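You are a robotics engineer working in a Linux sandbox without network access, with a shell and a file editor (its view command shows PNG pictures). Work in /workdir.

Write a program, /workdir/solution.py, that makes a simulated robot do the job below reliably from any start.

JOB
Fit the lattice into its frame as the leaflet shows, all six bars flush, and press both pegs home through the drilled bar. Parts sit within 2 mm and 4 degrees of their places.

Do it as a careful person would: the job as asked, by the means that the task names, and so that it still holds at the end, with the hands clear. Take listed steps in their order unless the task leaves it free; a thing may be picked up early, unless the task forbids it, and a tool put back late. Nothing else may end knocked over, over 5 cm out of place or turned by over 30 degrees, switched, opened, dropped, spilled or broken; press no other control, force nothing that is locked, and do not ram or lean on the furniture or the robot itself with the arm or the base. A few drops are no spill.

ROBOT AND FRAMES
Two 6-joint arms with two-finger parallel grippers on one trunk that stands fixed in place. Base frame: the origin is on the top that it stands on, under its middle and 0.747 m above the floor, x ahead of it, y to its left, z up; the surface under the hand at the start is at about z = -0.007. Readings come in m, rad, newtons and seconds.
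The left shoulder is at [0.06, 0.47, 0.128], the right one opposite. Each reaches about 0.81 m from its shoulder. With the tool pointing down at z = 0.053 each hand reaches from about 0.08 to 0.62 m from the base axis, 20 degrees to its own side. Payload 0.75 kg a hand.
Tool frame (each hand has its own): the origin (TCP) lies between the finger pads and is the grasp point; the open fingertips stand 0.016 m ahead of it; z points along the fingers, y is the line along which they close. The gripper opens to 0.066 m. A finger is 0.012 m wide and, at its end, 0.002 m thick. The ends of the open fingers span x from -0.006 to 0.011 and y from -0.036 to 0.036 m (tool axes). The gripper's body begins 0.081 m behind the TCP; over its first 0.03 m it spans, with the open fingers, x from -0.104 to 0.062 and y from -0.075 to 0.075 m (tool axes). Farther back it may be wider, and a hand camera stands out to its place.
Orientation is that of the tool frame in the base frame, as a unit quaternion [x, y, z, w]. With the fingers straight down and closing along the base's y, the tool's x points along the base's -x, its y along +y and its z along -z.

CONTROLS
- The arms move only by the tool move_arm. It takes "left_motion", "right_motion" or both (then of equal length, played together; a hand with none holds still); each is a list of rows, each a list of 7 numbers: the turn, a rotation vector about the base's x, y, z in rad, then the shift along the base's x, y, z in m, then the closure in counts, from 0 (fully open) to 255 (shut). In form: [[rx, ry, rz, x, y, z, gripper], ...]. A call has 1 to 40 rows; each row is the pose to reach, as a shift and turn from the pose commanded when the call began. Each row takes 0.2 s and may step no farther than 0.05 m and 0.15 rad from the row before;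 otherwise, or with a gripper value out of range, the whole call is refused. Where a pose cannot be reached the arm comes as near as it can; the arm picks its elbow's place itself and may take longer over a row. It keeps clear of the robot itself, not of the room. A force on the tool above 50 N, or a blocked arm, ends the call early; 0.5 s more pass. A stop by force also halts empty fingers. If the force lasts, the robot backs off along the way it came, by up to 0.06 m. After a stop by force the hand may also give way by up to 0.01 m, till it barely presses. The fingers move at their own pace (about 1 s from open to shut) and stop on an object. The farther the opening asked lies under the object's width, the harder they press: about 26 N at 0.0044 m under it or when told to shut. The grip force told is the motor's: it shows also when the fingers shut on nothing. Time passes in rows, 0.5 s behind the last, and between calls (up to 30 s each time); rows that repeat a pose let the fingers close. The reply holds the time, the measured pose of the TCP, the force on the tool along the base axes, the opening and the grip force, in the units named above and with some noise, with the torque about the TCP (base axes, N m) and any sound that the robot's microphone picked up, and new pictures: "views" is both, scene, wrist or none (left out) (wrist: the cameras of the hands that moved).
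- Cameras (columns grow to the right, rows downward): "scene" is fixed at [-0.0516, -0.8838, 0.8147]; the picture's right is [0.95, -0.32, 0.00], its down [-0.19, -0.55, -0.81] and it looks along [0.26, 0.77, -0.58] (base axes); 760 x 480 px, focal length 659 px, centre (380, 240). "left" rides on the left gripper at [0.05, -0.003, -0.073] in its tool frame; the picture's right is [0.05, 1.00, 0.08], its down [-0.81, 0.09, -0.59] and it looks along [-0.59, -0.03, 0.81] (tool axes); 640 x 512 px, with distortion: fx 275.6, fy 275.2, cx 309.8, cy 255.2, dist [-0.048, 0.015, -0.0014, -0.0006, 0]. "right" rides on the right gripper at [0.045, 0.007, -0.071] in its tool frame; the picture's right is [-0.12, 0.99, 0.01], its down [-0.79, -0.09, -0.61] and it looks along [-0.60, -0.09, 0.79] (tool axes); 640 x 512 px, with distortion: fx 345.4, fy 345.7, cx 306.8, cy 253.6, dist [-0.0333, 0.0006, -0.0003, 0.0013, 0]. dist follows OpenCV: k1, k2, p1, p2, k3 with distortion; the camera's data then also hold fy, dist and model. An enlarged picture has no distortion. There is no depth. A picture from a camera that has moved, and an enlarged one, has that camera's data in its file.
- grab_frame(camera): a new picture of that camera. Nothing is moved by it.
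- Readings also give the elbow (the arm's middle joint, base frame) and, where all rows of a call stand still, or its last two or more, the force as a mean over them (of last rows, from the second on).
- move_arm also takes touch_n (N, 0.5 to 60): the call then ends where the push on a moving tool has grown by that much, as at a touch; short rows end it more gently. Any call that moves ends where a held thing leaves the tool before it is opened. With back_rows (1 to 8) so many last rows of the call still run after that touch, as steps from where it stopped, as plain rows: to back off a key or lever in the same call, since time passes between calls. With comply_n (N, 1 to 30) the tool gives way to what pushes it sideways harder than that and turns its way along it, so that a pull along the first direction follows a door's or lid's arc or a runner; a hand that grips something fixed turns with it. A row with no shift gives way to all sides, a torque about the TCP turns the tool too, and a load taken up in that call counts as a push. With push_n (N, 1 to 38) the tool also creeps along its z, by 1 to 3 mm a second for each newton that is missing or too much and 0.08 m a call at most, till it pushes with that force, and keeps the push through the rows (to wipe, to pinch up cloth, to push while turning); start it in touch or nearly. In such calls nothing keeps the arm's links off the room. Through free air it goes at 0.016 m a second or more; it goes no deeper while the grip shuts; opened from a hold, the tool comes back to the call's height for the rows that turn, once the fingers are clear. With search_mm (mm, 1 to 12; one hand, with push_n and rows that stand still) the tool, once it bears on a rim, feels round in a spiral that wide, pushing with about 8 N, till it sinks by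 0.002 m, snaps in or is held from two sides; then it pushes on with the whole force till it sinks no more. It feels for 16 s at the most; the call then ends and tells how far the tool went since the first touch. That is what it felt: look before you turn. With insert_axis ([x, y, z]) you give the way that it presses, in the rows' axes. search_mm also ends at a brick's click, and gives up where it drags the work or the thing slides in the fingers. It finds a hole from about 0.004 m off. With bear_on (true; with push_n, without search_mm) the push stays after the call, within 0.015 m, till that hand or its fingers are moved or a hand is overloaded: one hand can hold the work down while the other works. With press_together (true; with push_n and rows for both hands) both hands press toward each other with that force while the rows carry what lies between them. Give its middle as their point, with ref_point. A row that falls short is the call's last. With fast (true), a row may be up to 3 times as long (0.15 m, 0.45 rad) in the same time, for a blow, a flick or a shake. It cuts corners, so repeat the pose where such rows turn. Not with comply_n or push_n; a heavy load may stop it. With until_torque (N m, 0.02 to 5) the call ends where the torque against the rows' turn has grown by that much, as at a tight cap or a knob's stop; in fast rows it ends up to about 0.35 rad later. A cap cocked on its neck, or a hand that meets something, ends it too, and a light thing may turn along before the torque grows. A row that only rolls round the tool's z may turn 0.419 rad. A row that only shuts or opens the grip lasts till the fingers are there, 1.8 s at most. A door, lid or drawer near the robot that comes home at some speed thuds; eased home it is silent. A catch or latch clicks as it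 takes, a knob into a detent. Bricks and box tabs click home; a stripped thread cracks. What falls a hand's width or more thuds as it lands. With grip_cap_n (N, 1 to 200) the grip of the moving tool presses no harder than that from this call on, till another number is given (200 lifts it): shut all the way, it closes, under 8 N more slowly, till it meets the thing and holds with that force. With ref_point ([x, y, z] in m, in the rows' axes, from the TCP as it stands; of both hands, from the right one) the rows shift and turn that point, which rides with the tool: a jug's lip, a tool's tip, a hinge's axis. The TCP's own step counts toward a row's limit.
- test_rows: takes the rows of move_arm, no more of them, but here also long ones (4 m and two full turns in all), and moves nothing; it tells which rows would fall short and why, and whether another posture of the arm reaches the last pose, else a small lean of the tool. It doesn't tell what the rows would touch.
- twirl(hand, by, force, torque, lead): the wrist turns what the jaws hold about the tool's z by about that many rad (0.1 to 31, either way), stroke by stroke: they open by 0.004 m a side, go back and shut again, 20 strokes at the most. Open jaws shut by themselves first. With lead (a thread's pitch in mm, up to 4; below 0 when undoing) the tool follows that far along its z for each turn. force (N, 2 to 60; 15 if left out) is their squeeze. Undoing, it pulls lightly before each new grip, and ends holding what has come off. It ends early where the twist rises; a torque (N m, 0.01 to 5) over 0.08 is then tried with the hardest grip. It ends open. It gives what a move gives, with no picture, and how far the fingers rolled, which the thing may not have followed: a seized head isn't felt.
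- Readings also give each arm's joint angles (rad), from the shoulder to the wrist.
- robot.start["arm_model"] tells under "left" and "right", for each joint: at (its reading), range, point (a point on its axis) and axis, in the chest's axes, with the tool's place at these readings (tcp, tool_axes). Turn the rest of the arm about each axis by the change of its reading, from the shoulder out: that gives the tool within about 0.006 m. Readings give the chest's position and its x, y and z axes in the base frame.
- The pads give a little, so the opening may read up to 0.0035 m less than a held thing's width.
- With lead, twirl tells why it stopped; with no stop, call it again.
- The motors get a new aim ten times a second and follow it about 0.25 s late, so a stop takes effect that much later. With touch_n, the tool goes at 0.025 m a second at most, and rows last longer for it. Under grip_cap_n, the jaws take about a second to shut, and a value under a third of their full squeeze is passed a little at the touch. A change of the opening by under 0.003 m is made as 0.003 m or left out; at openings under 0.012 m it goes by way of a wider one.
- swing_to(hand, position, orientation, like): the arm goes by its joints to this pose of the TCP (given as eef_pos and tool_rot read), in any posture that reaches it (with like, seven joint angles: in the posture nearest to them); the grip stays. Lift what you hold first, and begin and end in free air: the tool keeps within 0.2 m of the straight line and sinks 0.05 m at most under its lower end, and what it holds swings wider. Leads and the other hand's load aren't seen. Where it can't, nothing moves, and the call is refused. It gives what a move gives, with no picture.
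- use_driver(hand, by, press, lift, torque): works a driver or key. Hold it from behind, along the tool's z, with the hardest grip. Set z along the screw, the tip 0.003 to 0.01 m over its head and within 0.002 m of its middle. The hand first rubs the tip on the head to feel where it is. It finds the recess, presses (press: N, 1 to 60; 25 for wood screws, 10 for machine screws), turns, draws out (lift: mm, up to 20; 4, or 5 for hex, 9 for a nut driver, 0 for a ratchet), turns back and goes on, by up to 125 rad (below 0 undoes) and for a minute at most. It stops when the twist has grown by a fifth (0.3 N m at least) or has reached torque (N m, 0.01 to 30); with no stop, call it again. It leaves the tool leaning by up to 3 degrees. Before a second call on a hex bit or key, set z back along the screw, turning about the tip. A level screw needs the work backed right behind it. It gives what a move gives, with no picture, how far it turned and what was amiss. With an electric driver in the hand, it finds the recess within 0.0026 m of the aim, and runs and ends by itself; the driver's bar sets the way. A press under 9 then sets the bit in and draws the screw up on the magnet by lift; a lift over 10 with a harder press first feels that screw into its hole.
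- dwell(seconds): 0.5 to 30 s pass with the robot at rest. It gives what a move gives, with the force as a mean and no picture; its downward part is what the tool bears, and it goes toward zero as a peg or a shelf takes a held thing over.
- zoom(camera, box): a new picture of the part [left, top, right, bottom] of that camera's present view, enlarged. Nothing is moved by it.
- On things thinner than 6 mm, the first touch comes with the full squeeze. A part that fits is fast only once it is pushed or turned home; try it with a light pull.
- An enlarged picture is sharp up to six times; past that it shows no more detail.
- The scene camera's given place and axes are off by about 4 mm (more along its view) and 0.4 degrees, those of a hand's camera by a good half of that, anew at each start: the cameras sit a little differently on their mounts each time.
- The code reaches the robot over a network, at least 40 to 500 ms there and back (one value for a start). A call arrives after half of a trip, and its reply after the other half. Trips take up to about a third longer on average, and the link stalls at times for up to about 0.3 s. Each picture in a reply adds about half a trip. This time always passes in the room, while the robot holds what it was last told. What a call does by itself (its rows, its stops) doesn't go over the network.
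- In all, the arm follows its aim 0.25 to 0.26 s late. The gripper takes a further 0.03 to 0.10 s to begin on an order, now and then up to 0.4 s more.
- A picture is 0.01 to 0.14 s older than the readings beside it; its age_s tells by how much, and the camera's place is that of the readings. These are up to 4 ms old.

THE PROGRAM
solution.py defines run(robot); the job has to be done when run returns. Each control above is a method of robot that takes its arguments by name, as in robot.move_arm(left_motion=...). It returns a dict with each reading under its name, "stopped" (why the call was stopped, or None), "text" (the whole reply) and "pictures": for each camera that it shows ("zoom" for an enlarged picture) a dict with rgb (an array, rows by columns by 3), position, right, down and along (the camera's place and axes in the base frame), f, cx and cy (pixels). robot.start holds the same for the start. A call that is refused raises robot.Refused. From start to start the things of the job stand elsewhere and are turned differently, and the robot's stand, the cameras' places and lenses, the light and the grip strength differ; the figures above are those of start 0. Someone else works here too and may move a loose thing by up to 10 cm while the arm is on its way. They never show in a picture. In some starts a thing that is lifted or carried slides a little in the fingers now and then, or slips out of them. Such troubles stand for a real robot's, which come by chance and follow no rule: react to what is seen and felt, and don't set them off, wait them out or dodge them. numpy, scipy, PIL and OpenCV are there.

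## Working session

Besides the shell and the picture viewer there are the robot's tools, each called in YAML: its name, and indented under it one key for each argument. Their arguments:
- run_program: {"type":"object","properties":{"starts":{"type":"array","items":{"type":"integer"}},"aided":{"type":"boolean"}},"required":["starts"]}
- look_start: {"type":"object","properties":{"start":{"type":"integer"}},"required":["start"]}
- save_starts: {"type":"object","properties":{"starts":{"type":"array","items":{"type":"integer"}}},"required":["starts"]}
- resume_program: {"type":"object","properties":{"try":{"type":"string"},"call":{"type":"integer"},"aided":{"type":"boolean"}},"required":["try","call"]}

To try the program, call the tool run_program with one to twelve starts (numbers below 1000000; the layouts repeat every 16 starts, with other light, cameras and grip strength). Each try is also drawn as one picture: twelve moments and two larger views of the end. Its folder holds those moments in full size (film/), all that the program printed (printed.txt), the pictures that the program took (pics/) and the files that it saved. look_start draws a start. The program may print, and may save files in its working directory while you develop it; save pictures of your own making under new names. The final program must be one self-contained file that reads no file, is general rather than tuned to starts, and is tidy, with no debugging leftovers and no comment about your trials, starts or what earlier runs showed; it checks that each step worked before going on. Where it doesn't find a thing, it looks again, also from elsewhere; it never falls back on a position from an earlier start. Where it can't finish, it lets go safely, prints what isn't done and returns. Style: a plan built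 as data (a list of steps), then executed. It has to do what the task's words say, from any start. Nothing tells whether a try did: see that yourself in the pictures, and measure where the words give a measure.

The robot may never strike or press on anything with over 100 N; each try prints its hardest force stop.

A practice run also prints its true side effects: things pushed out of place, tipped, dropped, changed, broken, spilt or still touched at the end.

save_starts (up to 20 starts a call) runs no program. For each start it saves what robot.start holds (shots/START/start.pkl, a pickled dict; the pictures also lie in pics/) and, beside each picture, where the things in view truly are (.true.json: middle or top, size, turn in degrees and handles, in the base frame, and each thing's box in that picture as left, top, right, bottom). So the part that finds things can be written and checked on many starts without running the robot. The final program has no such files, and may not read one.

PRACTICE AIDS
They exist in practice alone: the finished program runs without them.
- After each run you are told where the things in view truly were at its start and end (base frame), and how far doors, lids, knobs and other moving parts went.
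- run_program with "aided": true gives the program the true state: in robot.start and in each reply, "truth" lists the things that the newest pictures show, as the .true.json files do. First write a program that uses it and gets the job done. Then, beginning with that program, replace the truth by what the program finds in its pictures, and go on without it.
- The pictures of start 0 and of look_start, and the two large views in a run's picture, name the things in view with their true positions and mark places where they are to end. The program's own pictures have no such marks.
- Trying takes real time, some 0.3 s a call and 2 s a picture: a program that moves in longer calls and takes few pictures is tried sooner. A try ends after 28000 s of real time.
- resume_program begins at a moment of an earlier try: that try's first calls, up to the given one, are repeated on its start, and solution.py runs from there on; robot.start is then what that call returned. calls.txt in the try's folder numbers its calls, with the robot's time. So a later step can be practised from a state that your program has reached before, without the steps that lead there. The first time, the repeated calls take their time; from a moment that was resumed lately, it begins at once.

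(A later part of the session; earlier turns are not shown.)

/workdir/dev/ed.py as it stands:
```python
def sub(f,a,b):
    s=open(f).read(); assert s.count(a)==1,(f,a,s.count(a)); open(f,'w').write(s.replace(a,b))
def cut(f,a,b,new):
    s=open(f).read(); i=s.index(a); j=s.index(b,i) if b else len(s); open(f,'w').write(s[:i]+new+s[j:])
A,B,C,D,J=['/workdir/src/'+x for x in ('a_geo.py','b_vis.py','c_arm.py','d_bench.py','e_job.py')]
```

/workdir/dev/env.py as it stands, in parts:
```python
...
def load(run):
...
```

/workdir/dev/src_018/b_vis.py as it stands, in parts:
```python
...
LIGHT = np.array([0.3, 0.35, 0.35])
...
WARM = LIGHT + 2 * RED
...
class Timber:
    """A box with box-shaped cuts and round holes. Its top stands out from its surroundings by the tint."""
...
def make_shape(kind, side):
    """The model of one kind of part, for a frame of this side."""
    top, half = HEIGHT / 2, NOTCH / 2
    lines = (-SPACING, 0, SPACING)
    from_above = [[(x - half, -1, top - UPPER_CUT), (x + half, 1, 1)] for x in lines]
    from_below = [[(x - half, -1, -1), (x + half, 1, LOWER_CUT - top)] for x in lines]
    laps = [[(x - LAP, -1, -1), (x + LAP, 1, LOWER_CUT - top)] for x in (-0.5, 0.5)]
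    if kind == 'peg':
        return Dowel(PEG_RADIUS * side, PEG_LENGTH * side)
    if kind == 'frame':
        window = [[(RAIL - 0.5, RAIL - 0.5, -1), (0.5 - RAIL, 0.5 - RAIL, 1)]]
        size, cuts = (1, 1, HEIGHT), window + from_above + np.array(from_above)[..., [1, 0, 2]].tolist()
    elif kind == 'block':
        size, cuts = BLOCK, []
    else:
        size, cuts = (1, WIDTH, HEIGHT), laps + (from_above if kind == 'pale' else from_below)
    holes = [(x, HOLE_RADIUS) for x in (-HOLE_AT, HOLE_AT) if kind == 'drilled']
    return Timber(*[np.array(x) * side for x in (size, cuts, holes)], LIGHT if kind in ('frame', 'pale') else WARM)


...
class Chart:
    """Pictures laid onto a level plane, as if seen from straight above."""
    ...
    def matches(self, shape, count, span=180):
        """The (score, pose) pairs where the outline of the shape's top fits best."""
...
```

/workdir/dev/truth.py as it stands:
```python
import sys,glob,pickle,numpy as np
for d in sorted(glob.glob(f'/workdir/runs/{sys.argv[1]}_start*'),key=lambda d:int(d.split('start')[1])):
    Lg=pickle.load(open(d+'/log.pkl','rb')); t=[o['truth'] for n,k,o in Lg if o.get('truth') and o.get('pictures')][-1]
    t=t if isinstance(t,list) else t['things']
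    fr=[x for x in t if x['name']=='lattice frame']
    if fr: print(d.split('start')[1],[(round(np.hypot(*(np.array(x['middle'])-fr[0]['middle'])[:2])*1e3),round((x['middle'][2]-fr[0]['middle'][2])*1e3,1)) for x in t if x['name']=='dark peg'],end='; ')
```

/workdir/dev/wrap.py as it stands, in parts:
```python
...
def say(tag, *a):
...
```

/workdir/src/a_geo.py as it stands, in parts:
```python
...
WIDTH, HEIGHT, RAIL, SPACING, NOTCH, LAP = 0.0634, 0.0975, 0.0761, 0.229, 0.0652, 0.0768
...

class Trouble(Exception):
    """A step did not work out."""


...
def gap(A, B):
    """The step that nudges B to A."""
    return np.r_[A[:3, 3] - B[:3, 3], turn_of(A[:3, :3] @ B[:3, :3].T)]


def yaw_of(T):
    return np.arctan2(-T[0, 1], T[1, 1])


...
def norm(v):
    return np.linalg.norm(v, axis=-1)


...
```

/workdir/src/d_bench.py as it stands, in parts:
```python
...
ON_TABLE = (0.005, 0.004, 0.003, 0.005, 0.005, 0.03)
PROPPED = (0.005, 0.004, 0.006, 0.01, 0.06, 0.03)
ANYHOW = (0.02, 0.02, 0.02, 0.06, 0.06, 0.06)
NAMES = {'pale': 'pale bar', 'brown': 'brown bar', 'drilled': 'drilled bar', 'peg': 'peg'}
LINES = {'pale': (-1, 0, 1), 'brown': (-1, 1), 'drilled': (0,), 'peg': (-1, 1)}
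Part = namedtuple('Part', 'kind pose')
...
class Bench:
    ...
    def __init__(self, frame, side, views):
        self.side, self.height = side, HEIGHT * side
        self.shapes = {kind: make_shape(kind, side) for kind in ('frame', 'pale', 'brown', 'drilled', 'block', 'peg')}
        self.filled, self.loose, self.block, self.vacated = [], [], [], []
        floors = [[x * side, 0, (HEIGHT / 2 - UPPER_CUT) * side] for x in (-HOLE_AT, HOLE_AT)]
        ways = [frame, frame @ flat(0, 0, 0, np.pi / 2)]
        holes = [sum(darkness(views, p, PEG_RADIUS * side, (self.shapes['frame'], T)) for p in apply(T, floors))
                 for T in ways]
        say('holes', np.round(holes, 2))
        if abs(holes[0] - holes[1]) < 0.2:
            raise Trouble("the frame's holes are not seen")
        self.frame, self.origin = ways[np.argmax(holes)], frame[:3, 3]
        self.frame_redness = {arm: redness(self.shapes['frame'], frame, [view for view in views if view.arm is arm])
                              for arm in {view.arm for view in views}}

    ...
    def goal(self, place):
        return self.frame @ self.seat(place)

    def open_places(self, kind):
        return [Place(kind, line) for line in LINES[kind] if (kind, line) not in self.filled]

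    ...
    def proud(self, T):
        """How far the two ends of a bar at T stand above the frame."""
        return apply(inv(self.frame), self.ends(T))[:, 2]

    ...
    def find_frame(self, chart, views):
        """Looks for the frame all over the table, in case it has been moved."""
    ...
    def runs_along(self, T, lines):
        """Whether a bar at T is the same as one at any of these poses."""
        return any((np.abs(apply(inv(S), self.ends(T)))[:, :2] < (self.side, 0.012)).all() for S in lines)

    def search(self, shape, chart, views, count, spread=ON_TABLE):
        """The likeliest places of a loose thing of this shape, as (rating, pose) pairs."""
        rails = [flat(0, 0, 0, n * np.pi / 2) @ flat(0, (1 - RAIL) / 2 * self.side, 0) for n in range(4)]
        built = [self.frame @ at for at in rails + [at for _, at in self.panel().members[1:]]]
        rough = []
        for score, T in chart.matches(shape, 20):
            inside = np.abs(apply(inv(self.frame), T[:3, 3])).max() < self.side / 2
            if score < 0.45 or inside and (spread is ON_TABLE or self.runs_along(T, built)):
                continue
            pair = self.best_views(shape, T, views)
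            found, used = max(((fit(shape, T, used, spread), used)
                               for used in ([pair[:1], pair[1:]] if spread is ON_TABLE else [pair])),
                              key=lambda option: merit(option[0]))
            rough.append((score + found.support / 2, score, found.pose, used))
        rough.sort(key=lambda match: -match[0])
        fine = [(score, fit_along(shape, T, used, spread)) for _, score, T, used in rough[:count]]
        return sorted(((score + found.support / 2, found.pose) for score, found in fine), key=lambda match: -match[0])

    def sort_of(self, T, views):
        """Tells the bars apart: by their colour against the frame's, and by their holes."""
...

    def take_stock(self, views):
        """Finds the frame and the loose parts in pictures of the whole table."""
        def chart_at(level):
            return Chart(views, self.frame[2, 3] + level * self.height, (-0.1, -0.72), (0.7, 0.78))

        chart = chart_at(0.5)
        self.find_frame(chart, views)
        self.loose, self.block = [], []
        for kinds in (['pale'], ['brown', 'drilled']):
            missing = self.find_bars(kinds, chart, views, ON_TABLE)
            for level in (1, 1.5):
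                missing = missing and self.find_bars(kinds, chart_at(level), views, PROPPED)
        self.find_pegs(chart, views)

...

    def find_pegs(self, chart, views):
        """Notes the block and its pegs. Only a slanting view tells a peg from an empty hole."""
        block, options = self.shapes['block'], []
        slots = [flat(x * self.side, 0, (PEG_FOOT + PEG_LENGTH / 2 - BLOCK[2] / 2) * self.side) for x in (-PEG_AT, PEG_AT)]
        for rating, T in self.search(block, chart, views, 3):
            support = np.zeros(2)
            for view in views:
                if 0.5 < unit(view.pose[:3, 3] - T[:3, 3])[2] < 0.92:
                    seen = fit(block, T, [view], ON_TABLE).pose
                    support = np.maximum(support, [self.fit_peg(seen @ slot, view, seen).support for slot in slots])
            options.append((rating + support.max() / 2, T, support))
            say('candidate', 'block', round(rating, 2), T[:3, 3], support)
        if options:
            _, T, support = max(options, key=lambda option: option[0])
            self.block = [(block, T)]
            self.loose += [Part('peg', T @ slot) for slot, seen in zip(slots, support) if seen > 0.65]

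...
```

View /workdir/v/m.png

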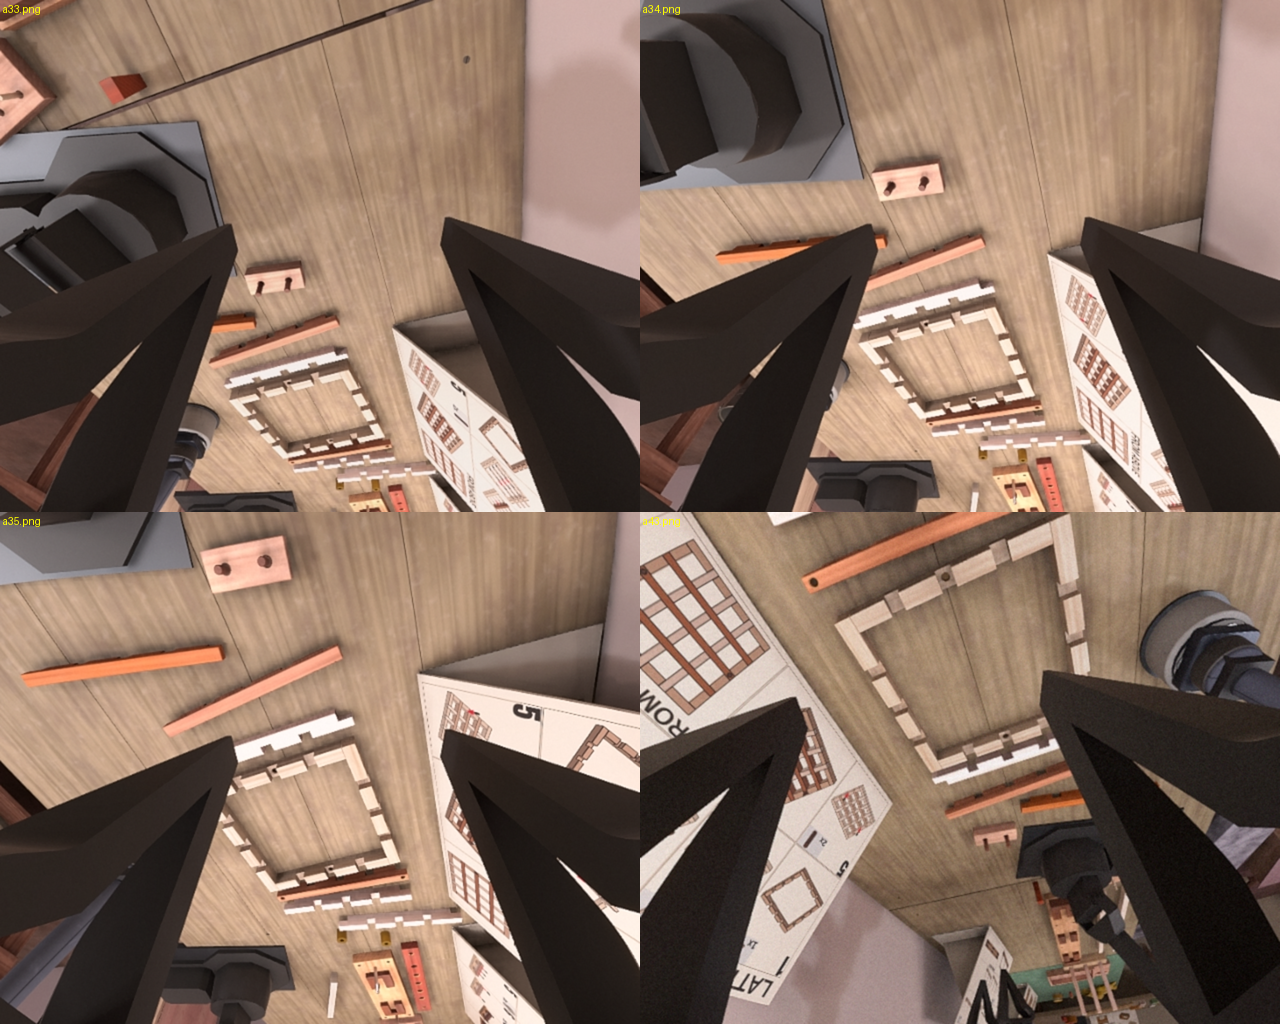

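```bash
cd /workdir && sed -i "s/'middle'/'centre'/g" dev/truth.py && python3 dev/truth.py 020; echo; python3 - <<'E'
import pickle,glob,numpy as np
for d in sorted(glob.glob('runs/0[12][09]_start*')):
    if d<'runs/019': continue
    Lg=[x for x in pickle.load(open(d+'/log.pkl','rb')) if x[0]!='note']
    for k,(n,kw,o) in enumerate(Lg):
        for x,y in o.items():
            if 'out of reach' in x: print(d[5:],k,x[:5],o[x.split()[0]+'_eef_pos'],x[30:],str(y)[:140])
        for a in('left','right'):
            if a+'_motion' in kw and kw[a+'_motion'][-1][6]<250 and np.linalg.norm(o[a+'_ft_force'])>11: print('F',d[5:],k,a,o[a+'_eef_pos'],o[a+'_ft_force'],o[a+'_joint angles'][3])
E
```

```text
5 [(109, 8.0), (108, 8.0)]; 16 [(105, 6.0), (105, 6.0)]; 17 [(113, 8.0), (113, 8.0)]; 18 [(348, 16.0), (349, 16.0)]; 19 [(115, 7.0), (116, 8.0)]; 20 [(107, 7.0), (107, 7.0)]; 21 [(109, 8.0), (108, 7.0)]; 22 [(101, 7.0), (102, 7.0)]; 24 [(112, 8.0), (112, 8.0)]; 25 [(106, 7.0), (106, 7.0)]; 26 [(117, 8.0), (117, 8.0)]; 27 [(112, 7.0), (111, 7.0)]; 
F 019_start0 6 left [0.2677, 0.1294, 0.2993] [-4.8, 7.8, -6.5] 1.232
F 019_start0 9 left [0.2673, 0.1096, 0.2433] [7.2, -10.7, 4.4] 1.117
F 019_start0 19 right [0.2216, -0.0502, 0.2323] [5.2, 11.4, 3.5] 1.138
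F 019_start0 38 left [0.2957, 0.1011, 0.2043] [-6.0, 10.6, -3.7] 1.103
F 019_start0 56 right [0.2559, -0.0253, 0.1842] [4.9, 12.9, 3.1] 1.115
F 019_start0 98 left [0.2976, 0.0985, 0.2036] [-5.9, 10.5, -4.8] 1.086
F 019_start0 132 right [0.2575, -0.0251, 0.1841] [6.2, 13.1, 3.0] 1.105
F 019_start0 199 left [0.3017, 0.0964, 0.199] [-6.3, 11.3, -5.0] 1.073
F 019_start0 200 left [0.3017, 0.0964, 0.199] [-7.1, 11.7, -4.3] 1.073
F 019_start10 8 left [0.3041, 0.0439, 0.178] [4.1, -10.1, 3.1] 1.089
F 019_start10 10 left [0.2944, 0.0442, 0.2055] [6.8, -10.0, 2.4] 1.11
F 019_start10 18 right [0.2974, -0.0634, 0.1786] [5.5, 13.9, 2.0] 1.147
F 019_start10 19 right [0.2766, -0.0898, 0.2459] [6.5, 10.9, 4.2] 1.148
F 019_start10 53 left [0.2909, 0.0438, 0.1976] [4.3, -11.9, 2.9] 1.121
F 019_start10 106 right [0.369, -0.2085, 0.2149] [10.2, 6.1, 3.9] 1.307
F 019_start10 191 left [0.2868, 0.0409, 0.1983] [-3.8, 10.8, -4.0] 1.091
F 019_start10 192 left [0.2868, 0.0409, 0.1983] [-4.5, 11.0, -4.5] 1.091
F 019_start14 6 left [0.2729, 0.1295, 0.3006] [-4.2, 8.9, -7.5] 1.213
F 019_start14 7 left [0.1883, 0.0352, 0.2134] [-2.2, 11.9, -4.6] 1.096
F 019_start14 8 left [0.1961, 0.0383, 0.1877] [4.4, -12.2, 3.7] 1.093
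F 019_start14 16 right [0.2717, -0.1294, 0.3013] [-4.3, -8.8, -6.5] 1.22
F 019_start14 17 right [0.1921, -0.0335, 0.2059] [-3.4, -13.2, -5.6] 1.045
F 019_start14 18 right [0.1778, -0.0308, 0.1753] [3.3, 13.1, 2.7] 1.061
F 019_start14 19 right [0.1509, -0.0533, 0.2395] [3.0, 12.0, 4.6] 1.173
F 019_start14 105 left [0.1983, 0.0474, 0.209] [-3.3, 13.0, -4.5] 1.114
F 019_start14 124 right [0.1788, -0.0561, 0.2006] [-2.9, -10.6, -3.9] 1.103
F 019_start14 125 right [0.3096, -0.1564, 0.2028] [7.6, 7.6, 3.0] 1.332
F 019_start14 140 right [0.1797, -0.006, 0.0484] [4.0, 12.9, -1.1] 1.408
F 019_start14 155 right [0.1866, -0.0021, 0.0495] [2.8, 10.9, -0.3] 1.405
F 019_start2 7 left [0.225, 0.0088, 0.205] [-2.6, 10.4, -3.8] 1.096
F 019_start2 8 left [0.2257, -0.0012, 0.1754] [3.6, -13.6, 2.8] 1.079
F 019_start2 9 left [0.2191, 0.0237, 0.2444] [4.5, -12.0, 4.4] 1.089
F 019_start2 10 left [0.2507, -0.0033, 0.2152] [5.8, -10.8, 3.2] 1.11
F 019_start2 18 right [0.2465, -0.0972, 0.1803] [-3.9, -11.6, -3.7] 1.25
F 019_start2 38 left [0.2025, 0.041, 0.2149] [-2.6, 11.1, -4.9] 1.086
F 019_start2 71 right [0.2114, -0.0422, 0.1968] [-2.9, -11.9, -4.1] 1.084
F 019_start2 110 right [0.2622, -0.1278, 0.1944] [-4.9, -8.8, -4.7] 1.386
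F 019_start2 189 left [0.196, 0.0404, 0.2098] [-2.3, 10.9, -4.4] 1.127
F 019_start2 190 left [0.196, 0.0404, 0.2098] [-3.6, 10.9, -4.3] 1.127
F 019_start4 10 left [0.1663, 0.0395, 0.2061] [4.0, -10.9, 1.7] 1.234
F 019_start4 17 right [0.1974, -0.0381, 0.207] [-2.2, -10.6, -3.4] 1.073
F 019_start4 19 right [0.1401, -0.0504, 0.2387] [2.9, 12.1, 4.3] 1.164
F 019_start4 89 left [0.2004, 0.0617, 0.1999] [-3.5, 10.8, -3.5] 1.047
F 019_start4 119 right [0.3048, -0.1376, 0.293] [-5.8, -8.1, -5.4] 1.133
F 019_start4 151 left [0.2009, 0.063, 0.1994] [-3.5, 12.0, -5.1] 1.059
F 019_start4 213 left [0.1966, 0.0696, 0.1952] [-3.6, 10.4, -2.9] 1.112
F 019_start4 214 left [0.1966, 0.0696, 0.1953] [-3.1, 10.4, -3.2] 1.112
F 019_start5 5 left [0.2721, 0.2207, 0.2984] [-4.9, 7.6, -6.5] 1.424
F 019_start5 6 left [0.269, 0.1283, 0.2967] [-5.1, 7.6, -6.5] 1.229
F 019_start5 7 left [0.2737, 0.0098, 0.1964] [-3.7, 12.4, -3.6] 1.107
F 019_start5 8 left [0.2692, 0.003, 0.1654] [4.6, -14.2, 1.9] 1.117
F 019_start5 9 left [0.2466, 0.0337, 0.2274] [4.6, -12.1, 5.0] 1.203
F 019_start5 19 right [0.2795, -0.1258, 0.2494] [6.8, 10.7, 3.6] 1.082
F 019_start5 20 right [0.2823, -0.0952, 0.2129] [6.3, 9.4, 2.8] 1.166
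F 019_start5 39 left [0.3146, 0.1812, 0.2157] [9.0, -6.7, 3.2] 1.37
F 019_start5 53 left [0.2714, 0.0415, 0.1899] [6.1, -11.5, 2.6] 1.145
F 019_start5 73 left [0.3455, 0.14, 0.2073] [-9.6, 8.3, -5.0] 1.096
F 019_start5 144 right [0.304, -0.0929, 0.2012] [6.8, 11.1, 2.2] 1.087
F 019_start5 184 left [0.3001, 0.1807, 0.2942] [-6.0, 7.8, -7.4] 1.21
F 019_start5 190 right [0.302, -0.1795, 0.3] [-4.2, -7.5, -7.3] 1.189
F 019_start5 191 right [0.3057, -0.1318, 0.3029] [-5.5, -8.1, -6.5] 1.119
F 019_start8 7 left [0.2784, -0.0094, 0.1944] [-2.7, 12.2, -3.2] 1.124
F 019_start8 9 left [0.2549, 0.0183, 0.2235] [5.4, -11.8, 3.7] 1.185
F 019_start8 10 left [0.2761, -0.0122, 0.1954] [6.4, -11.4, 2.2] 1.18
F 019_start8 38 left [0.2528, -0.0032, 0.1858] [2.1, -12.0, 1.6] 1.15
F 019_start8 39 left [0.3103, 0.098, 0.2124] [8.4, -9.9, 3.6] 1.155
F 019_start8 107 left [0.3719, 0.1482, 0.205] [-9.1, 6.1, -4.9] 1.164
F 019_start8 132 left [0.4723, 0.2321, 0.1234] [-11.9, 4.7, -3.2] 1.096
F 019_start8 160 left [0.4597, 0.2305, 0.1202] [-10.8, 7.0, -2.7] 1.094
F 019_start8 189 left [0.251, -0.0028, 0.1895] [4.8, -14.3, 3.5] 1.066
F 019_start8 190 left [0.251, -0.0028, 0.1895] [5.5, -13.5, 4.1] 1.066
F 019_start9 9 left [0.2589, 0.1082, 0.2479] [4.7, -9.1, 4.4] 1.166
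F 019_start9 18 right [0.2765, -0.0108, 0.1671] [3.8, 11.0, 2.8] 1.073
F 019_start9 19 right [0.2446, -0.0452, 0.2254] [5.1, 10.7, 3.1] 1.199
F 019_start9 36 left [0.2697, 0.0856, 0.2058] [-4.1, 10.3, -3.6] 1.094
F 019_start9 53 right [0.3063, -0.1198, 0.3032] [-5.1, -8.1, -5.9] 1.126
F 019_start9 143 left [0.2688, 0.0777, 0.2051] [-4.7, 11.4, -5.0] 1.042
F 019_start9 211 right [0.2435, -0.0135, 0.1803] [-4.1, -10.3, -2.4] 1.162
F 020_start16 6 left [0.2696, 0.1314, 0.2998] [-4.5, 7.7, -6.6] 1.23
F 020_start16 9 left [0.2509, 0.1002, 0.2532] [6.7, -11.9, 5.2] 1.124
F 020_start16 19 right [0.222, -0.0402, 0.2322] [5.0, 12.3, 4.4] 1.159
F 020_start16 38 left [0.2657, 0.0891, 0.2075] [-5.4, 11.1, -5.9] 1.173
F 020_start16 40 right [0.2427, -0.0894, 0.2034] [-4.9, -10.0, -3.4] 1.36
F 020_start16 54 right [0.2527, -0.0198, 0.1877] [3.9, 10.8, 2.0] 1.054
F 020_start16 88 left [0.2653, 0.0895, 0.2069] [-6.0, 11.0, -4.5] 1.173
F 020_start16 118 left [0.3044, 0.1803, 0.2989] [-6.6, 6.6, -6.5] 1.203
F 020_start16 119 left [0.304, 0.1327, 0.3018] [-5.2, 8.1, -5.7] 1.14
F 020_start16 124 right [0.3081, -0.1764, 0.2961] [-4.9, -7.8, -6.8] 1.21
F 020_start16 125 right [0.3067, -0.1229, 0.2995] [-5.6, -7.7, -7.5] 1.124
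F 020_start16 214 right [0.2479, -0.0183, 0.1811] [-4.4, -11.9, -3.8] 1.089
F 020_start17 8 left [0.2222, 0.0427, 0.1761] [-3.4, 10.7, -4.2] 1.051
F 020_start17 44 left [0.2412, 0.0693, 0.1979] [-4.4, 10.3, -3.5] 1.079
F 020_start17 91 right [0.3001, -0.1782, 0.3003] [-4.6, -8.1, -7.6] 1.213
F 020_start17 92 right [0.3021, -0.1293, 0.3009] [-4.6, -9.1, -5.0] 1.138
F 020_start17 219 left [0.2352, 0.0748, 0.1922] [-4.4, 10.4, -4.1] 1.192
F 020_start17 220 left [0.2352, 0.0748, 0.1922] [-4.4, 9.6, -3.3] 1.192
F 020_start18 8 left [0.2599, 0.0326, 0.1775] [4.4, -11.6, 1.9] 1.133
F 020_start18 9 left [0.2499, 0.0648, 0.2416] [5.6, -10.9, 3.8] 1.112
F 020_start18 19 right [0.2378, -0.0937, 0.2487] [6.0, 10.7, 4.2] 1.101
F 020_start18 20 right [0.2382, -0.0601, 0.2169] [6.2, 10.9, 3.3] 1.187
F 020_start18 37 left [0.3092, 0.1222, 0.301] [-5.0, 8.0, -5.9] 1.126
F 020_start18 42 right [0.3174, -0.1825, 0.2957] [-6.0, -7.8, -7.0] 1.19
F 020_start18 43 right [0.3124, -0.1297, 0.2986] [-5.5, -9.3, -6.9] 1.121
F 020_start18 59 right [0.2379, -0.0548, 0.2073] [3.2, 12.7, 2.5] 1.105
F 020_start18 74 right [0.2335, -0.0557, 0.2065] [4.9, 12.8, 3.3] 1.126
F 020_start18 75 right [0.2335, -0.0557, 0.2065] [4.8, 11.8, 2.9] 1.126
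F 020_start18 106 left [0.3048, 0.1696, 0.2958] [-5.0, 7.9, -6.1] 1.218
F 020_start18 112 right [0.3146, -0.1809, 0.2975] [-4.3, -7.5, -7.6] 1.183
F 020_start19 8 left [0.3059, 0.0647, 0.1842] [4.8, -10.4, 3.1] 1.131
F 020_start19 9 left [0.2904, 0.0954, 0.2436] [5.9, -11.2, 5.0] 1.065
F 020_start19 10 left [0.296, 0.0718, 0.2133] [7.1, -9.8, 3.1] 1.169
F 020_start19 16 right [0.2709, -0.13, 0.3002] [-5.2, -8.5, -7.0] 1.223
F 020_start19 18 right [0.3053, -0.0378, 0.1788] [4.2, 9.6, 3.9] 1.035
F 020_start19 19 right [0.2852, -0.0819, 0.2299] [8.0, 11.0, 5.3] 1.197
F 020_start19 55 right [0.297, -0.064, 0.2011] [4.9, 10.6, 2.8] 1.166
F 020_start19 56 right [0.4019, -0.2718, 0.2087] [-9.8, -4.6, -4.5] 1.292
F 020_start19 88 left [0.2931, 0.0689, 0.2004] [5.4, -10.3, 2.4] 1.122
F 020_start19 90 right [0.4317, -0.2328, 0.1941] [-11.3, -5.4, -4.4] 1.169
F 020_start19 195 left [0.292, 0.0737, 0.1982] [-4.9, 9.8, -4.7] 1.157
F 020_start19 196 left [0.292, 0.0737, 0.1982] [-4.9, 9.8, -2.8] 1.157
F 020_start20 7 left [0.179, 0.0423, 0.2157] [-1.4, 11.5, -4.5] 1.077
F 020_start20 8 left [0.1823, 0.0416, 0.1822] [3.3, -11.5, 1.6] 1.15
F 020_start20 9 left [0.1764, 0.0607, 0.2562] [3.2, -10.8, 3.5] 1.091
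F 020_start20 19 right [0.1672, -0.043, 0.2463] [3.0, 10.8, 4.2] 1.161
F 020_start20 107 right [0.1837, -0.0357, 0.198] [-1.9, -10.3, -3.8] 1.063
F 020_start20 124 left [0.1864, 0.0474, 0.2095] [-3.0, 10.1, -4.7] 1.063
F 020_start20 188 left [0.1817, 0.0477, 0.2055] [-3.4, 10.1, -4.6] 1.073
F 020_start20 189 left [0.1817, 0.0477, 0.2055] [-2.9, 10.5, -4.4] 1.073
F 020_start21 8 left [0.2603, 0.0053, 0.1584] [4.6, -13.1, 3.3] 1.161
F 020_start21 9 left [0.235, 0.025, 0.2289] [4.5, -12.5, 4.4] 1.178
F 020_start21 19 right [0.2826, -0.1428, 0.2453] [6.0, 9.9, 3.3] 1.171
F 020_start21 20 right [0.2749, -0.1058, 0.2103] [6.6, 11.0, 2.7] 1.241
F 020_start21 38 left [0.3096, 0.1674, 0.2095] [9.0, -7.8, 2.4] 1.36
F 020_start21 73 left [0.3382, 0.1256, 0.2037] [-9.9, 8.6, -4.0] 1.079
F 020_start21 90 left [0.2654, 0.0387, 0.1897] [5.3, -12.5, 2.5] 1.093
F 020_start21 124 right [0.315, -0.1021, 0.2015] [6.9, 10.6, 3.1] 1.1
F 020_start22 6 left [0.2741, 0.1298, 0.2996] [-5.0, 8.9, -6.2] 1.216
F 020_start22 16 right [0.2697, -0.129, 0.2986] [-4.4, -8.3, -7.9] 1.232
F 020_start22 17 right [0.2186, 0.0458, 0.1753] [-2.3, -12.0, -3.5] 1.178
F 020_start22 18 right [0.2078, 0.0541, 0.1506] [3.3, 15.1, 1.1] 1.145
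F 020_start22 19 right [0.1849, 0.0231, 0.2128] [2.3, 12.9, 3.8] 1.155
F 020_start22 20 right [0.1916, 0.0653, 0.1872] [3.5, 10.6, 1.7] 1.14
F 020_start22 57 left [0.2634, -0.0048, 0.1966] [-5.3, 9.3, -2.8] 1.073
F 020_start22 58 left [0.248, -0.0474, 0.0527] [-3.5, 13.4, -0.5] 1.052
F 020_start22 59 left [0.253, -0.0485, 0.0284] [-4.0, 11.1, 0.5] 1.049
F 020_start22 68 left [0.307, 0.1784, 0.2945] [-5.3, 7.9, -6.5] 1.21
F 020_start22 69 left [0.31, 0.1278, 0.2982] [-5.5, 7.4, -6.7] 1.122
F 020_start22 74 right [0.3113, -0.1799, 0.288] [-6.1, -6.7, -7.2] 1.21
F 020_start22 75 right [0.3129, -0.1302, 0.2934] [-6.5, -10.0, -7.6] 1.117
F 020_start22 77 left [0.266, -0.0009, 0.1967] [-6.0, 11.2, -4.4] 1.089
F 020_start22 78 left [0.2486, -0.0521, 0.0516] [-3.6, 13.8, -0.3] 1.016
F 020_start22 145 left [0.2692, -0.0039, 0.1952] [-6.0, 11.8, -3.7] 1.066
F 020_start22 146 left [0.2503, -0.0493, 0.0504] [-3.4, 13.2, -0.5] 1.037
F 020_start22 224 right [0.2096, 0.0501, 0.1558] [-3.1, -14.2, -4.5] 1.023
F 020_start24 6 left [0.2704, 0.1309, 0.2963] [-4.1, 9.4, -6.0] 1.243
F 020_start24 9 left [0.2678, 0.0199, 0.2289] [5.6, -12.6, 3.9] 1.065
F 020_start24 19 right [0.3008, -0.1406, 0.2471] [8.5, 9.8, 3.5] 1.119
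F 020_start24 31 left [0.3088, 0.1384, 0.2964] [-5.8, 7.6, -6.4] 1.138
F 020_start24 36 right [0.3106, -0.1687, 0.2961] [-5.1, -7.8, -7.4] 1.203
F 020_start24 37 right [0.3091, -0.1156, 0.3005] [-5.1, -8.3, -6.6] 1.103
F 020_start24 56 left [0.3169, 0.0997, 0.2066] [8.4, -9.8, 3.8] 1.154
F 020_start24 90 right [0.2937, -0.1159, 0.2172] [-4.9, -9.9, -3.7] 1.155
F 020_start24 106 right [0.2969, -0.1159, 0.2124] [-5.2, -10.0, -4.9] 1.168
F 020_start24 124 right [0.2937, -0.1173, 0.2141] [-5.3, -10.5, -4.9] 1.176
F 020_start24 126 left [0.3848, 0.1492, 0.2062] [-10.4, 7.0, -4.8] 1.121
F 020_start24 142 left [0.4782, 0.2339, 0.1205] [-12.3, 4.6, -1.8] 1.068
F 020_start24 181 left [0.4694, 0.2318, 0.115] [-11.2, 6.2, -1.7] 1.056
F 020_start24 209 right [0.2946, -0.1069, 0.2057] [-4.8, -10.4, -4.7] 1.133
F 020_start25 18 right [0.2866, -0.0173, 0.1705] [5.6, 12.6, 2.0] 1.143
F 020_start25 19 right [0.2623, -0.0541, 0.2327] [5.4, 11.6, 3.5] 1.176
020_start25 40 left  [0.168, 0.3441, 0.0623] ched as far as the arm can row 8 (row 8: the arm would meet the robot's body; short by 0.006 m and 0.017 rad)
020_start25 42 left  [0.1643, 0.3445, 0.0352] ched as far as the arm can row 1 (row 1: the arm would meet the robot's body; short by 0.003 m and 0.0 rad)
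020_start25 59 left  [0.1619, 0.3512, 0.0814] ched as far as the arm can row 8 (row 8: the arm would meet the robot's body; short by 0.02 m and 0.035 rad)
F 020_start25 87 left [0.2647, 0.0807, 0.2081] [-3.9, 10.1, -4.1] 1.143
F 020_start25 174 left [0.2633, 0.0756, 0.2074] [-4.7, 10.1, -3.8] 1.103
F 020_start25 242 left [0.2614, 0.0839, 0.204] [-4.5, 10.3, -3.1] 1.159
F 020_start25 243 left [0.2614, 0.0839, 0.204] [-4.5, 9.7, -3.8] 1.159
F 020_start26 8 left [0.3048, 0.022, 0.1666] [5.0, -11.8, 2.0] 1.18
F 020_start26 9 left [0.2975, 0.0622, 0.2308] [5.5, -10.1, 2.6] 1.187
F 020_start26 18 right [0.3059, -0.0721, 0.1844] [6.5, 12.7, 2.5] 1.105
F 020_start26 19 right [0.2897, -0.1069, 0.2502] [7.7, 9.5, 4.2] 1.171
F 020_start26 55 left [0.2909, 0.0302, 0.2042] [4.4, -12.0, 2.4] 1.077
F 020_start26 107 right [0.2778, -0.0601, 0.2071] [-4.7, -11.3, -4.8] 1.091
F 020_start26 145 left [0.3242, -0.1508, 0.0522] [5.8, -11.0, -4.3] 0.925
F 020_start27 9 left [0.2292, 0.0993, 0.2424] [6.2, -10.1, 3.5] 1.11
F 020_start27 10 left [0.2192, 0.0618, 0.213] [5.9, -10.2, 2.7] 1.201
F 020_start27 16 right [0.2708, -0.1292, 0.297] [-4.6, -8.1, -6.5] 1.237
F 020_start27 17 right [0.2421, -0.0316, 0.2137] [-2.9, -11.5, -4.4] 1.117
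F 020_start27 18 right [0.2379, -0.0326, 0.1819] [2.7, 11.2, 3.1] 1.115
F 020_start27 19 right [0.2187, -0.0653, 0.2431] [4.4, 10.1, 4.6] 1.19
F 020_start27 54 right [0.3054, -0.1766, 0.2931] [-5.7, -7.8, -6.6] 1.199
F 020_start27 55 right [0.3069, -0.1307, 0.297] [-5.8, -8.4, -5.5] 1.131
F 020_start27 72 right [0.2276, -0.0386, 0.1991] [5.4, 12.3, 3.8] 1.108
F 020_start27 210 right [0.2298, -0.0372, 0.1926] [-4.6, -11.8, -3.8] 1.1
F 020_start5 6 left [0.2702, 0.1284, 0.2967] [-4.8, 8.1, -5.8] 1.227
F 020_start5 7 left [0.2742, 0.0092, 0.1967] [-3.8, 11.9, -4.5] 1.108
F 020_start5 8 left [0.2686, 0.0029, 0.1647] [5.1, -14.5, 2.3] 1.11
F 020_start5 9 left [0.2471, 0.034, 0.2279] [5.4, -11.8, 4.2] 1.199
F 020_start5 20 right [0.2821, -0.0952, 0.2136] [6.1, 9.1, 2.8] 1.169
F 020_start5 37 right [0.3007, -0.131, 0.3006] [-5.7, -7.8, -6.7] 1.14
F 020_start5 90 left [0.3477, 0.1384, 0.2034] [-9.2, 7.6, -4.7] 1.096
F 020_start5 213 right [0.3131, -0.0988, 0.1964] [-6.6, -10.2, -3.7] 1.075
```

```bash
cd /workdir && cp -r src dev/src_020 && PYTHONPATH=dev python3 - <<'E'
from ed import *
sub(B,"""    else:
        size, cuts = (1, WIDTH, HEIGHT), laps + (from_above if kind == 'pale' else from_below)
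""","""    else:
        size, cuts = (1, WIDTH, HEIGHT), laps + (from_above if 'pale' in kind else from_below)
    if kind.startswith(TOPPLED):
        size, cuts = [np.array(x)[..., [0, 2, 1]] for x in (size, cuts)]
""")
sub(B,"""    return Timber(*[np.array(x) * side for x in (size, cuts, holes)], LIGHT if kind in ('frame', 'pale') else WARM)""",
"""    tint = LIGHT if kind == 'frame' or 'pale' in kind else WARM
    return Timber(*[np.array(x) * side for x in (size, cuts, holes)], tint)""")
sub(A,"\n\nclass Trouble","""
BARS = ('pale', 'brown', 'drilled')
TOPPLED = 'toppled '  # put before the kind of a bar that lies on its side
NAMES = {state + kind: f'{state}{kind} bar' for state in ('', TOPPLED) for kind in BARS}
NAMES.update(peg='peg', block='peg block', frame='frame')


class Trouble""")
sub(D,"NAMES = {'pale': 'pale bar', 'brown': 'brown bar', 'drilled': 'drilled bar', 'peg': 'peg'}\n","")
sub(D,"for kind in ('frame', 'pale', 'brown', 'drilled', 'block', 'peg')}","for kind in NAMES}")
sub(D,"self.filled, self.loose, self.block, self.vacated = [], [], [], []","self.filled, self.loose, self.block, self.vacated, self.examined = [], [], [], [], []")
sub(D,"count, spread=ON_TABLE):","count, spread=ON_TABLE, span=180):")
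sub(D,"chart.matches(shape, 20):","chart.matches(shape, 20, span):")
cut(D,"    def take_stock(","    def find_pegs(",'''    def chart(self, views, height):
        """The whole table, charted at this height above it."""
        return Chart(views, self.frame[2, 3] - self.height / 2 + height, (-0.1, -0.72), (0.7, 0.78))

    def take_stock(self, views):
        """Finds the frame and the loose parts in pictures of the whole table."""
        def candidates(state, lift):
            shape = self.shapes[state + kinds[0]]
            found = self.search(shape, self.chart(views, 2 * shape.half[2] + lift * self.height), views,
                                len(self.missing(kinds)) + 3, PROPPED if lift else ON_TABLE, 360 if state else 180)
            return [(rating, state, T) for rating, T in found]

        chart = self.chart(views, self.height)
        self.find_frame(chart, views)
        self.loose, self.block = [], []
        for kinds in (BARS[:1], BARS[1:]):
            if self.missing(kinds):
                self.note_bars(kinds, candidates('', 0), views, 1.12)
        for kinds in (BARS[:1], BARS[1:]):
            if self.missing(kinds):
                ways = itertools.product(('', TOPPLED), (0, 0.5, 1))
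                self.note_bars(kinds, [found for way in ways for found in candidates(*way)], views, 1.0)
        self.find_pegs(chart, views)

    def missing(self, kinds):
        """One entry for each bar of these kinds that is neither fitted nor found."""
        return [kind for kind in kinds
                for _ in range(len(self.open_places(kind)) - sum(kind in part.kind for part in self.loose))]

    def note_bars(self, kinds, candidates, views, least):
        """Notes the best rated of the candidates as the missing bars of these kinds."""
        for rating, state, T in sorted(candidates, key=lambda candidate: -candidate[0]):
            missing = self.missing(kinds)
            if not missing or rating < least - 0.15 or self.runs_along(T, [part.pose for part in self.loose]):
                continue
            say('candidate', state + kinds[0], round(rating, 2), T[:3, 3], round(yaw_of(T), 2), self.proud(T) * 1e3)
            known = [part.kind for part in self.examined if norm(gap(part.pose, T)[:3]) < 0.02]
            kind = known[-1] if known else self.sort_of(T, views)
            if state and kind in kinds:
                kind = missing[0]
            if kind in missing and rating > least:
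                seated = [place for place in self.open_places(kind)
                          if norm(gap(self.goal(place), T)[:3]) < 0.003 and self.proud(T).max() < 0.002]
                self.filled += seated
                self.loose += [] if seated else [Part(state + kind, T)]

''')
E
grep -n "kind in missing" src/d_bench.py
```

```text
239:            if kind in missing and rating > least:
```

```bash
cd /workdir && for f in a_geo b_vis c_arm d_bench e_job; do echo $f $(diff dev/src_020/$f.py src/$f.py | grep -c '^[<>]'); done; sed -n '198,248p' src/d_bench.py; grep -h '^20 candidate \(pale\|brown\)' runs/01[679]_start*/trace.txt runs/020_start*/trace.txt | awk '{if($3!=k){n=0;k=$3}; n++; if(n==3)a=a" "$4; if(n==4)b=b" "$4} END{print a; print b}' | while read l; do echo $l | tr ' ' '\n' | sort -n | (head -6; echo ..) | tr '\n' ' '; echo $l | tr ' ' '\n' | sort -n | tail -8 | tr '\n' ' '; echo; done
```

```text
a_geo 5
b_vis 7
c_arm 0
d_bench 61
e_job 0

    def chart(self, views, height):
        """The whole table, charted at this height above it."""
        return Chart(views, self.frame[2, 3] - self.height / 2 + height, (-0.1, -0.72), (0.7, 0.78))

    def take_stock(self, views):
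        """Finds the frame and the loose parts in pictures of the whole table."""
        def candidates(state, lift):
            shape = self.shapes[state + kinds[0]]
            found = self.search(shape, self.chart(views, 2 * shape.half[2] + lift * self.height), views,
                                len(self.missing(kinds)) + 3, PROPPED if lift else ON_TABLE, 360 if state else 180)
            return [(rating, state, T) for rating, T in found]

        chart = self.chart(views, self.height)
        self.find_frame(chart, views)
        self.loose, self.block = [], []
        for kinds in (BARS[:1], BARS[1:]):
            if self.missing(kinds):
                self.note_bars(kinds, candidates('', 0), views, 1.12)
        for kinds in (BARS[:1], BARS[1:]):
            if self.missing(kinds):
                ways = itertools.product(('', TOPPLED), (0, 0.5, 1))
                self.note_bars(kinds, [found for way in ways for found in candidates(*way)], views, 1.0)
        self.find_pegs(chart, views)

    def missing(self, kinds):
        """One entry for each bar of these kinds that is neither fitted nor found."""
        return [kind for kind in kinds
                for _ in range(len(self.open_places(kind)) - sum(kind in part.kind for part in self.loose))]

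    def note_bars(self, kinds, candidates, views, least):
        """Notes the best rated of the candidates as the missing bars of these kinds."""
        for rating, state, T in sorted(candidates, key=lambda candidate: -candidate[0]):
            missing = self.missing(kinds)
            if not missing or rating < least - 0.15 or self.runs_along(T, [part.pose for part in self.loose]):
                continue
            say('candidate', state + kinds[0], round(rating, 2), T[:3, 3], round(yaw_of(T), 2), self.proud(T) * 1e3)
            known = [part.kind for part in self.examined if norm(gap(part.pose, T)[:3]) < 0.02]
            kind = known[-1] if known else self.sort_of(T, views)
            if state and kind in kinds:
                kind = missing[0]
            if kind in missing and rating > least:
                seated = [place for place in self.open_places(kind)
                          if norm(gap(self.goal(place), T)[:3]) < 0.003 and self.proud(T).max() < 0.002]
                self.filled += seated
                self.loose += [] if seated else [Part(state + kind, T)]

    def find_pegs(self, chart, views):
        """Notes the block and its pegs. Only a slanting view tells a peg from an empty hole."""
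        block, options = self.shapes['block'], []
        slots = [flat(x * self.side, 0, (PEG_FOOT + PEG_LENGTH / 2 - BLOCK[2] / 2) * self.side) for x in (-PEG_AT, PEG_AT)]
1.11 1.13 1.13 1.14 1.14 1.14 .. 1.24 1.25 1.25 1.25 1.26 1.26 1.27 1.3 
0.82 0.83 0.88 0.88 0.89 0.89 .. 1.15 1.15 1.16 1.19 1.2 1.22 1.22 1.22 
```

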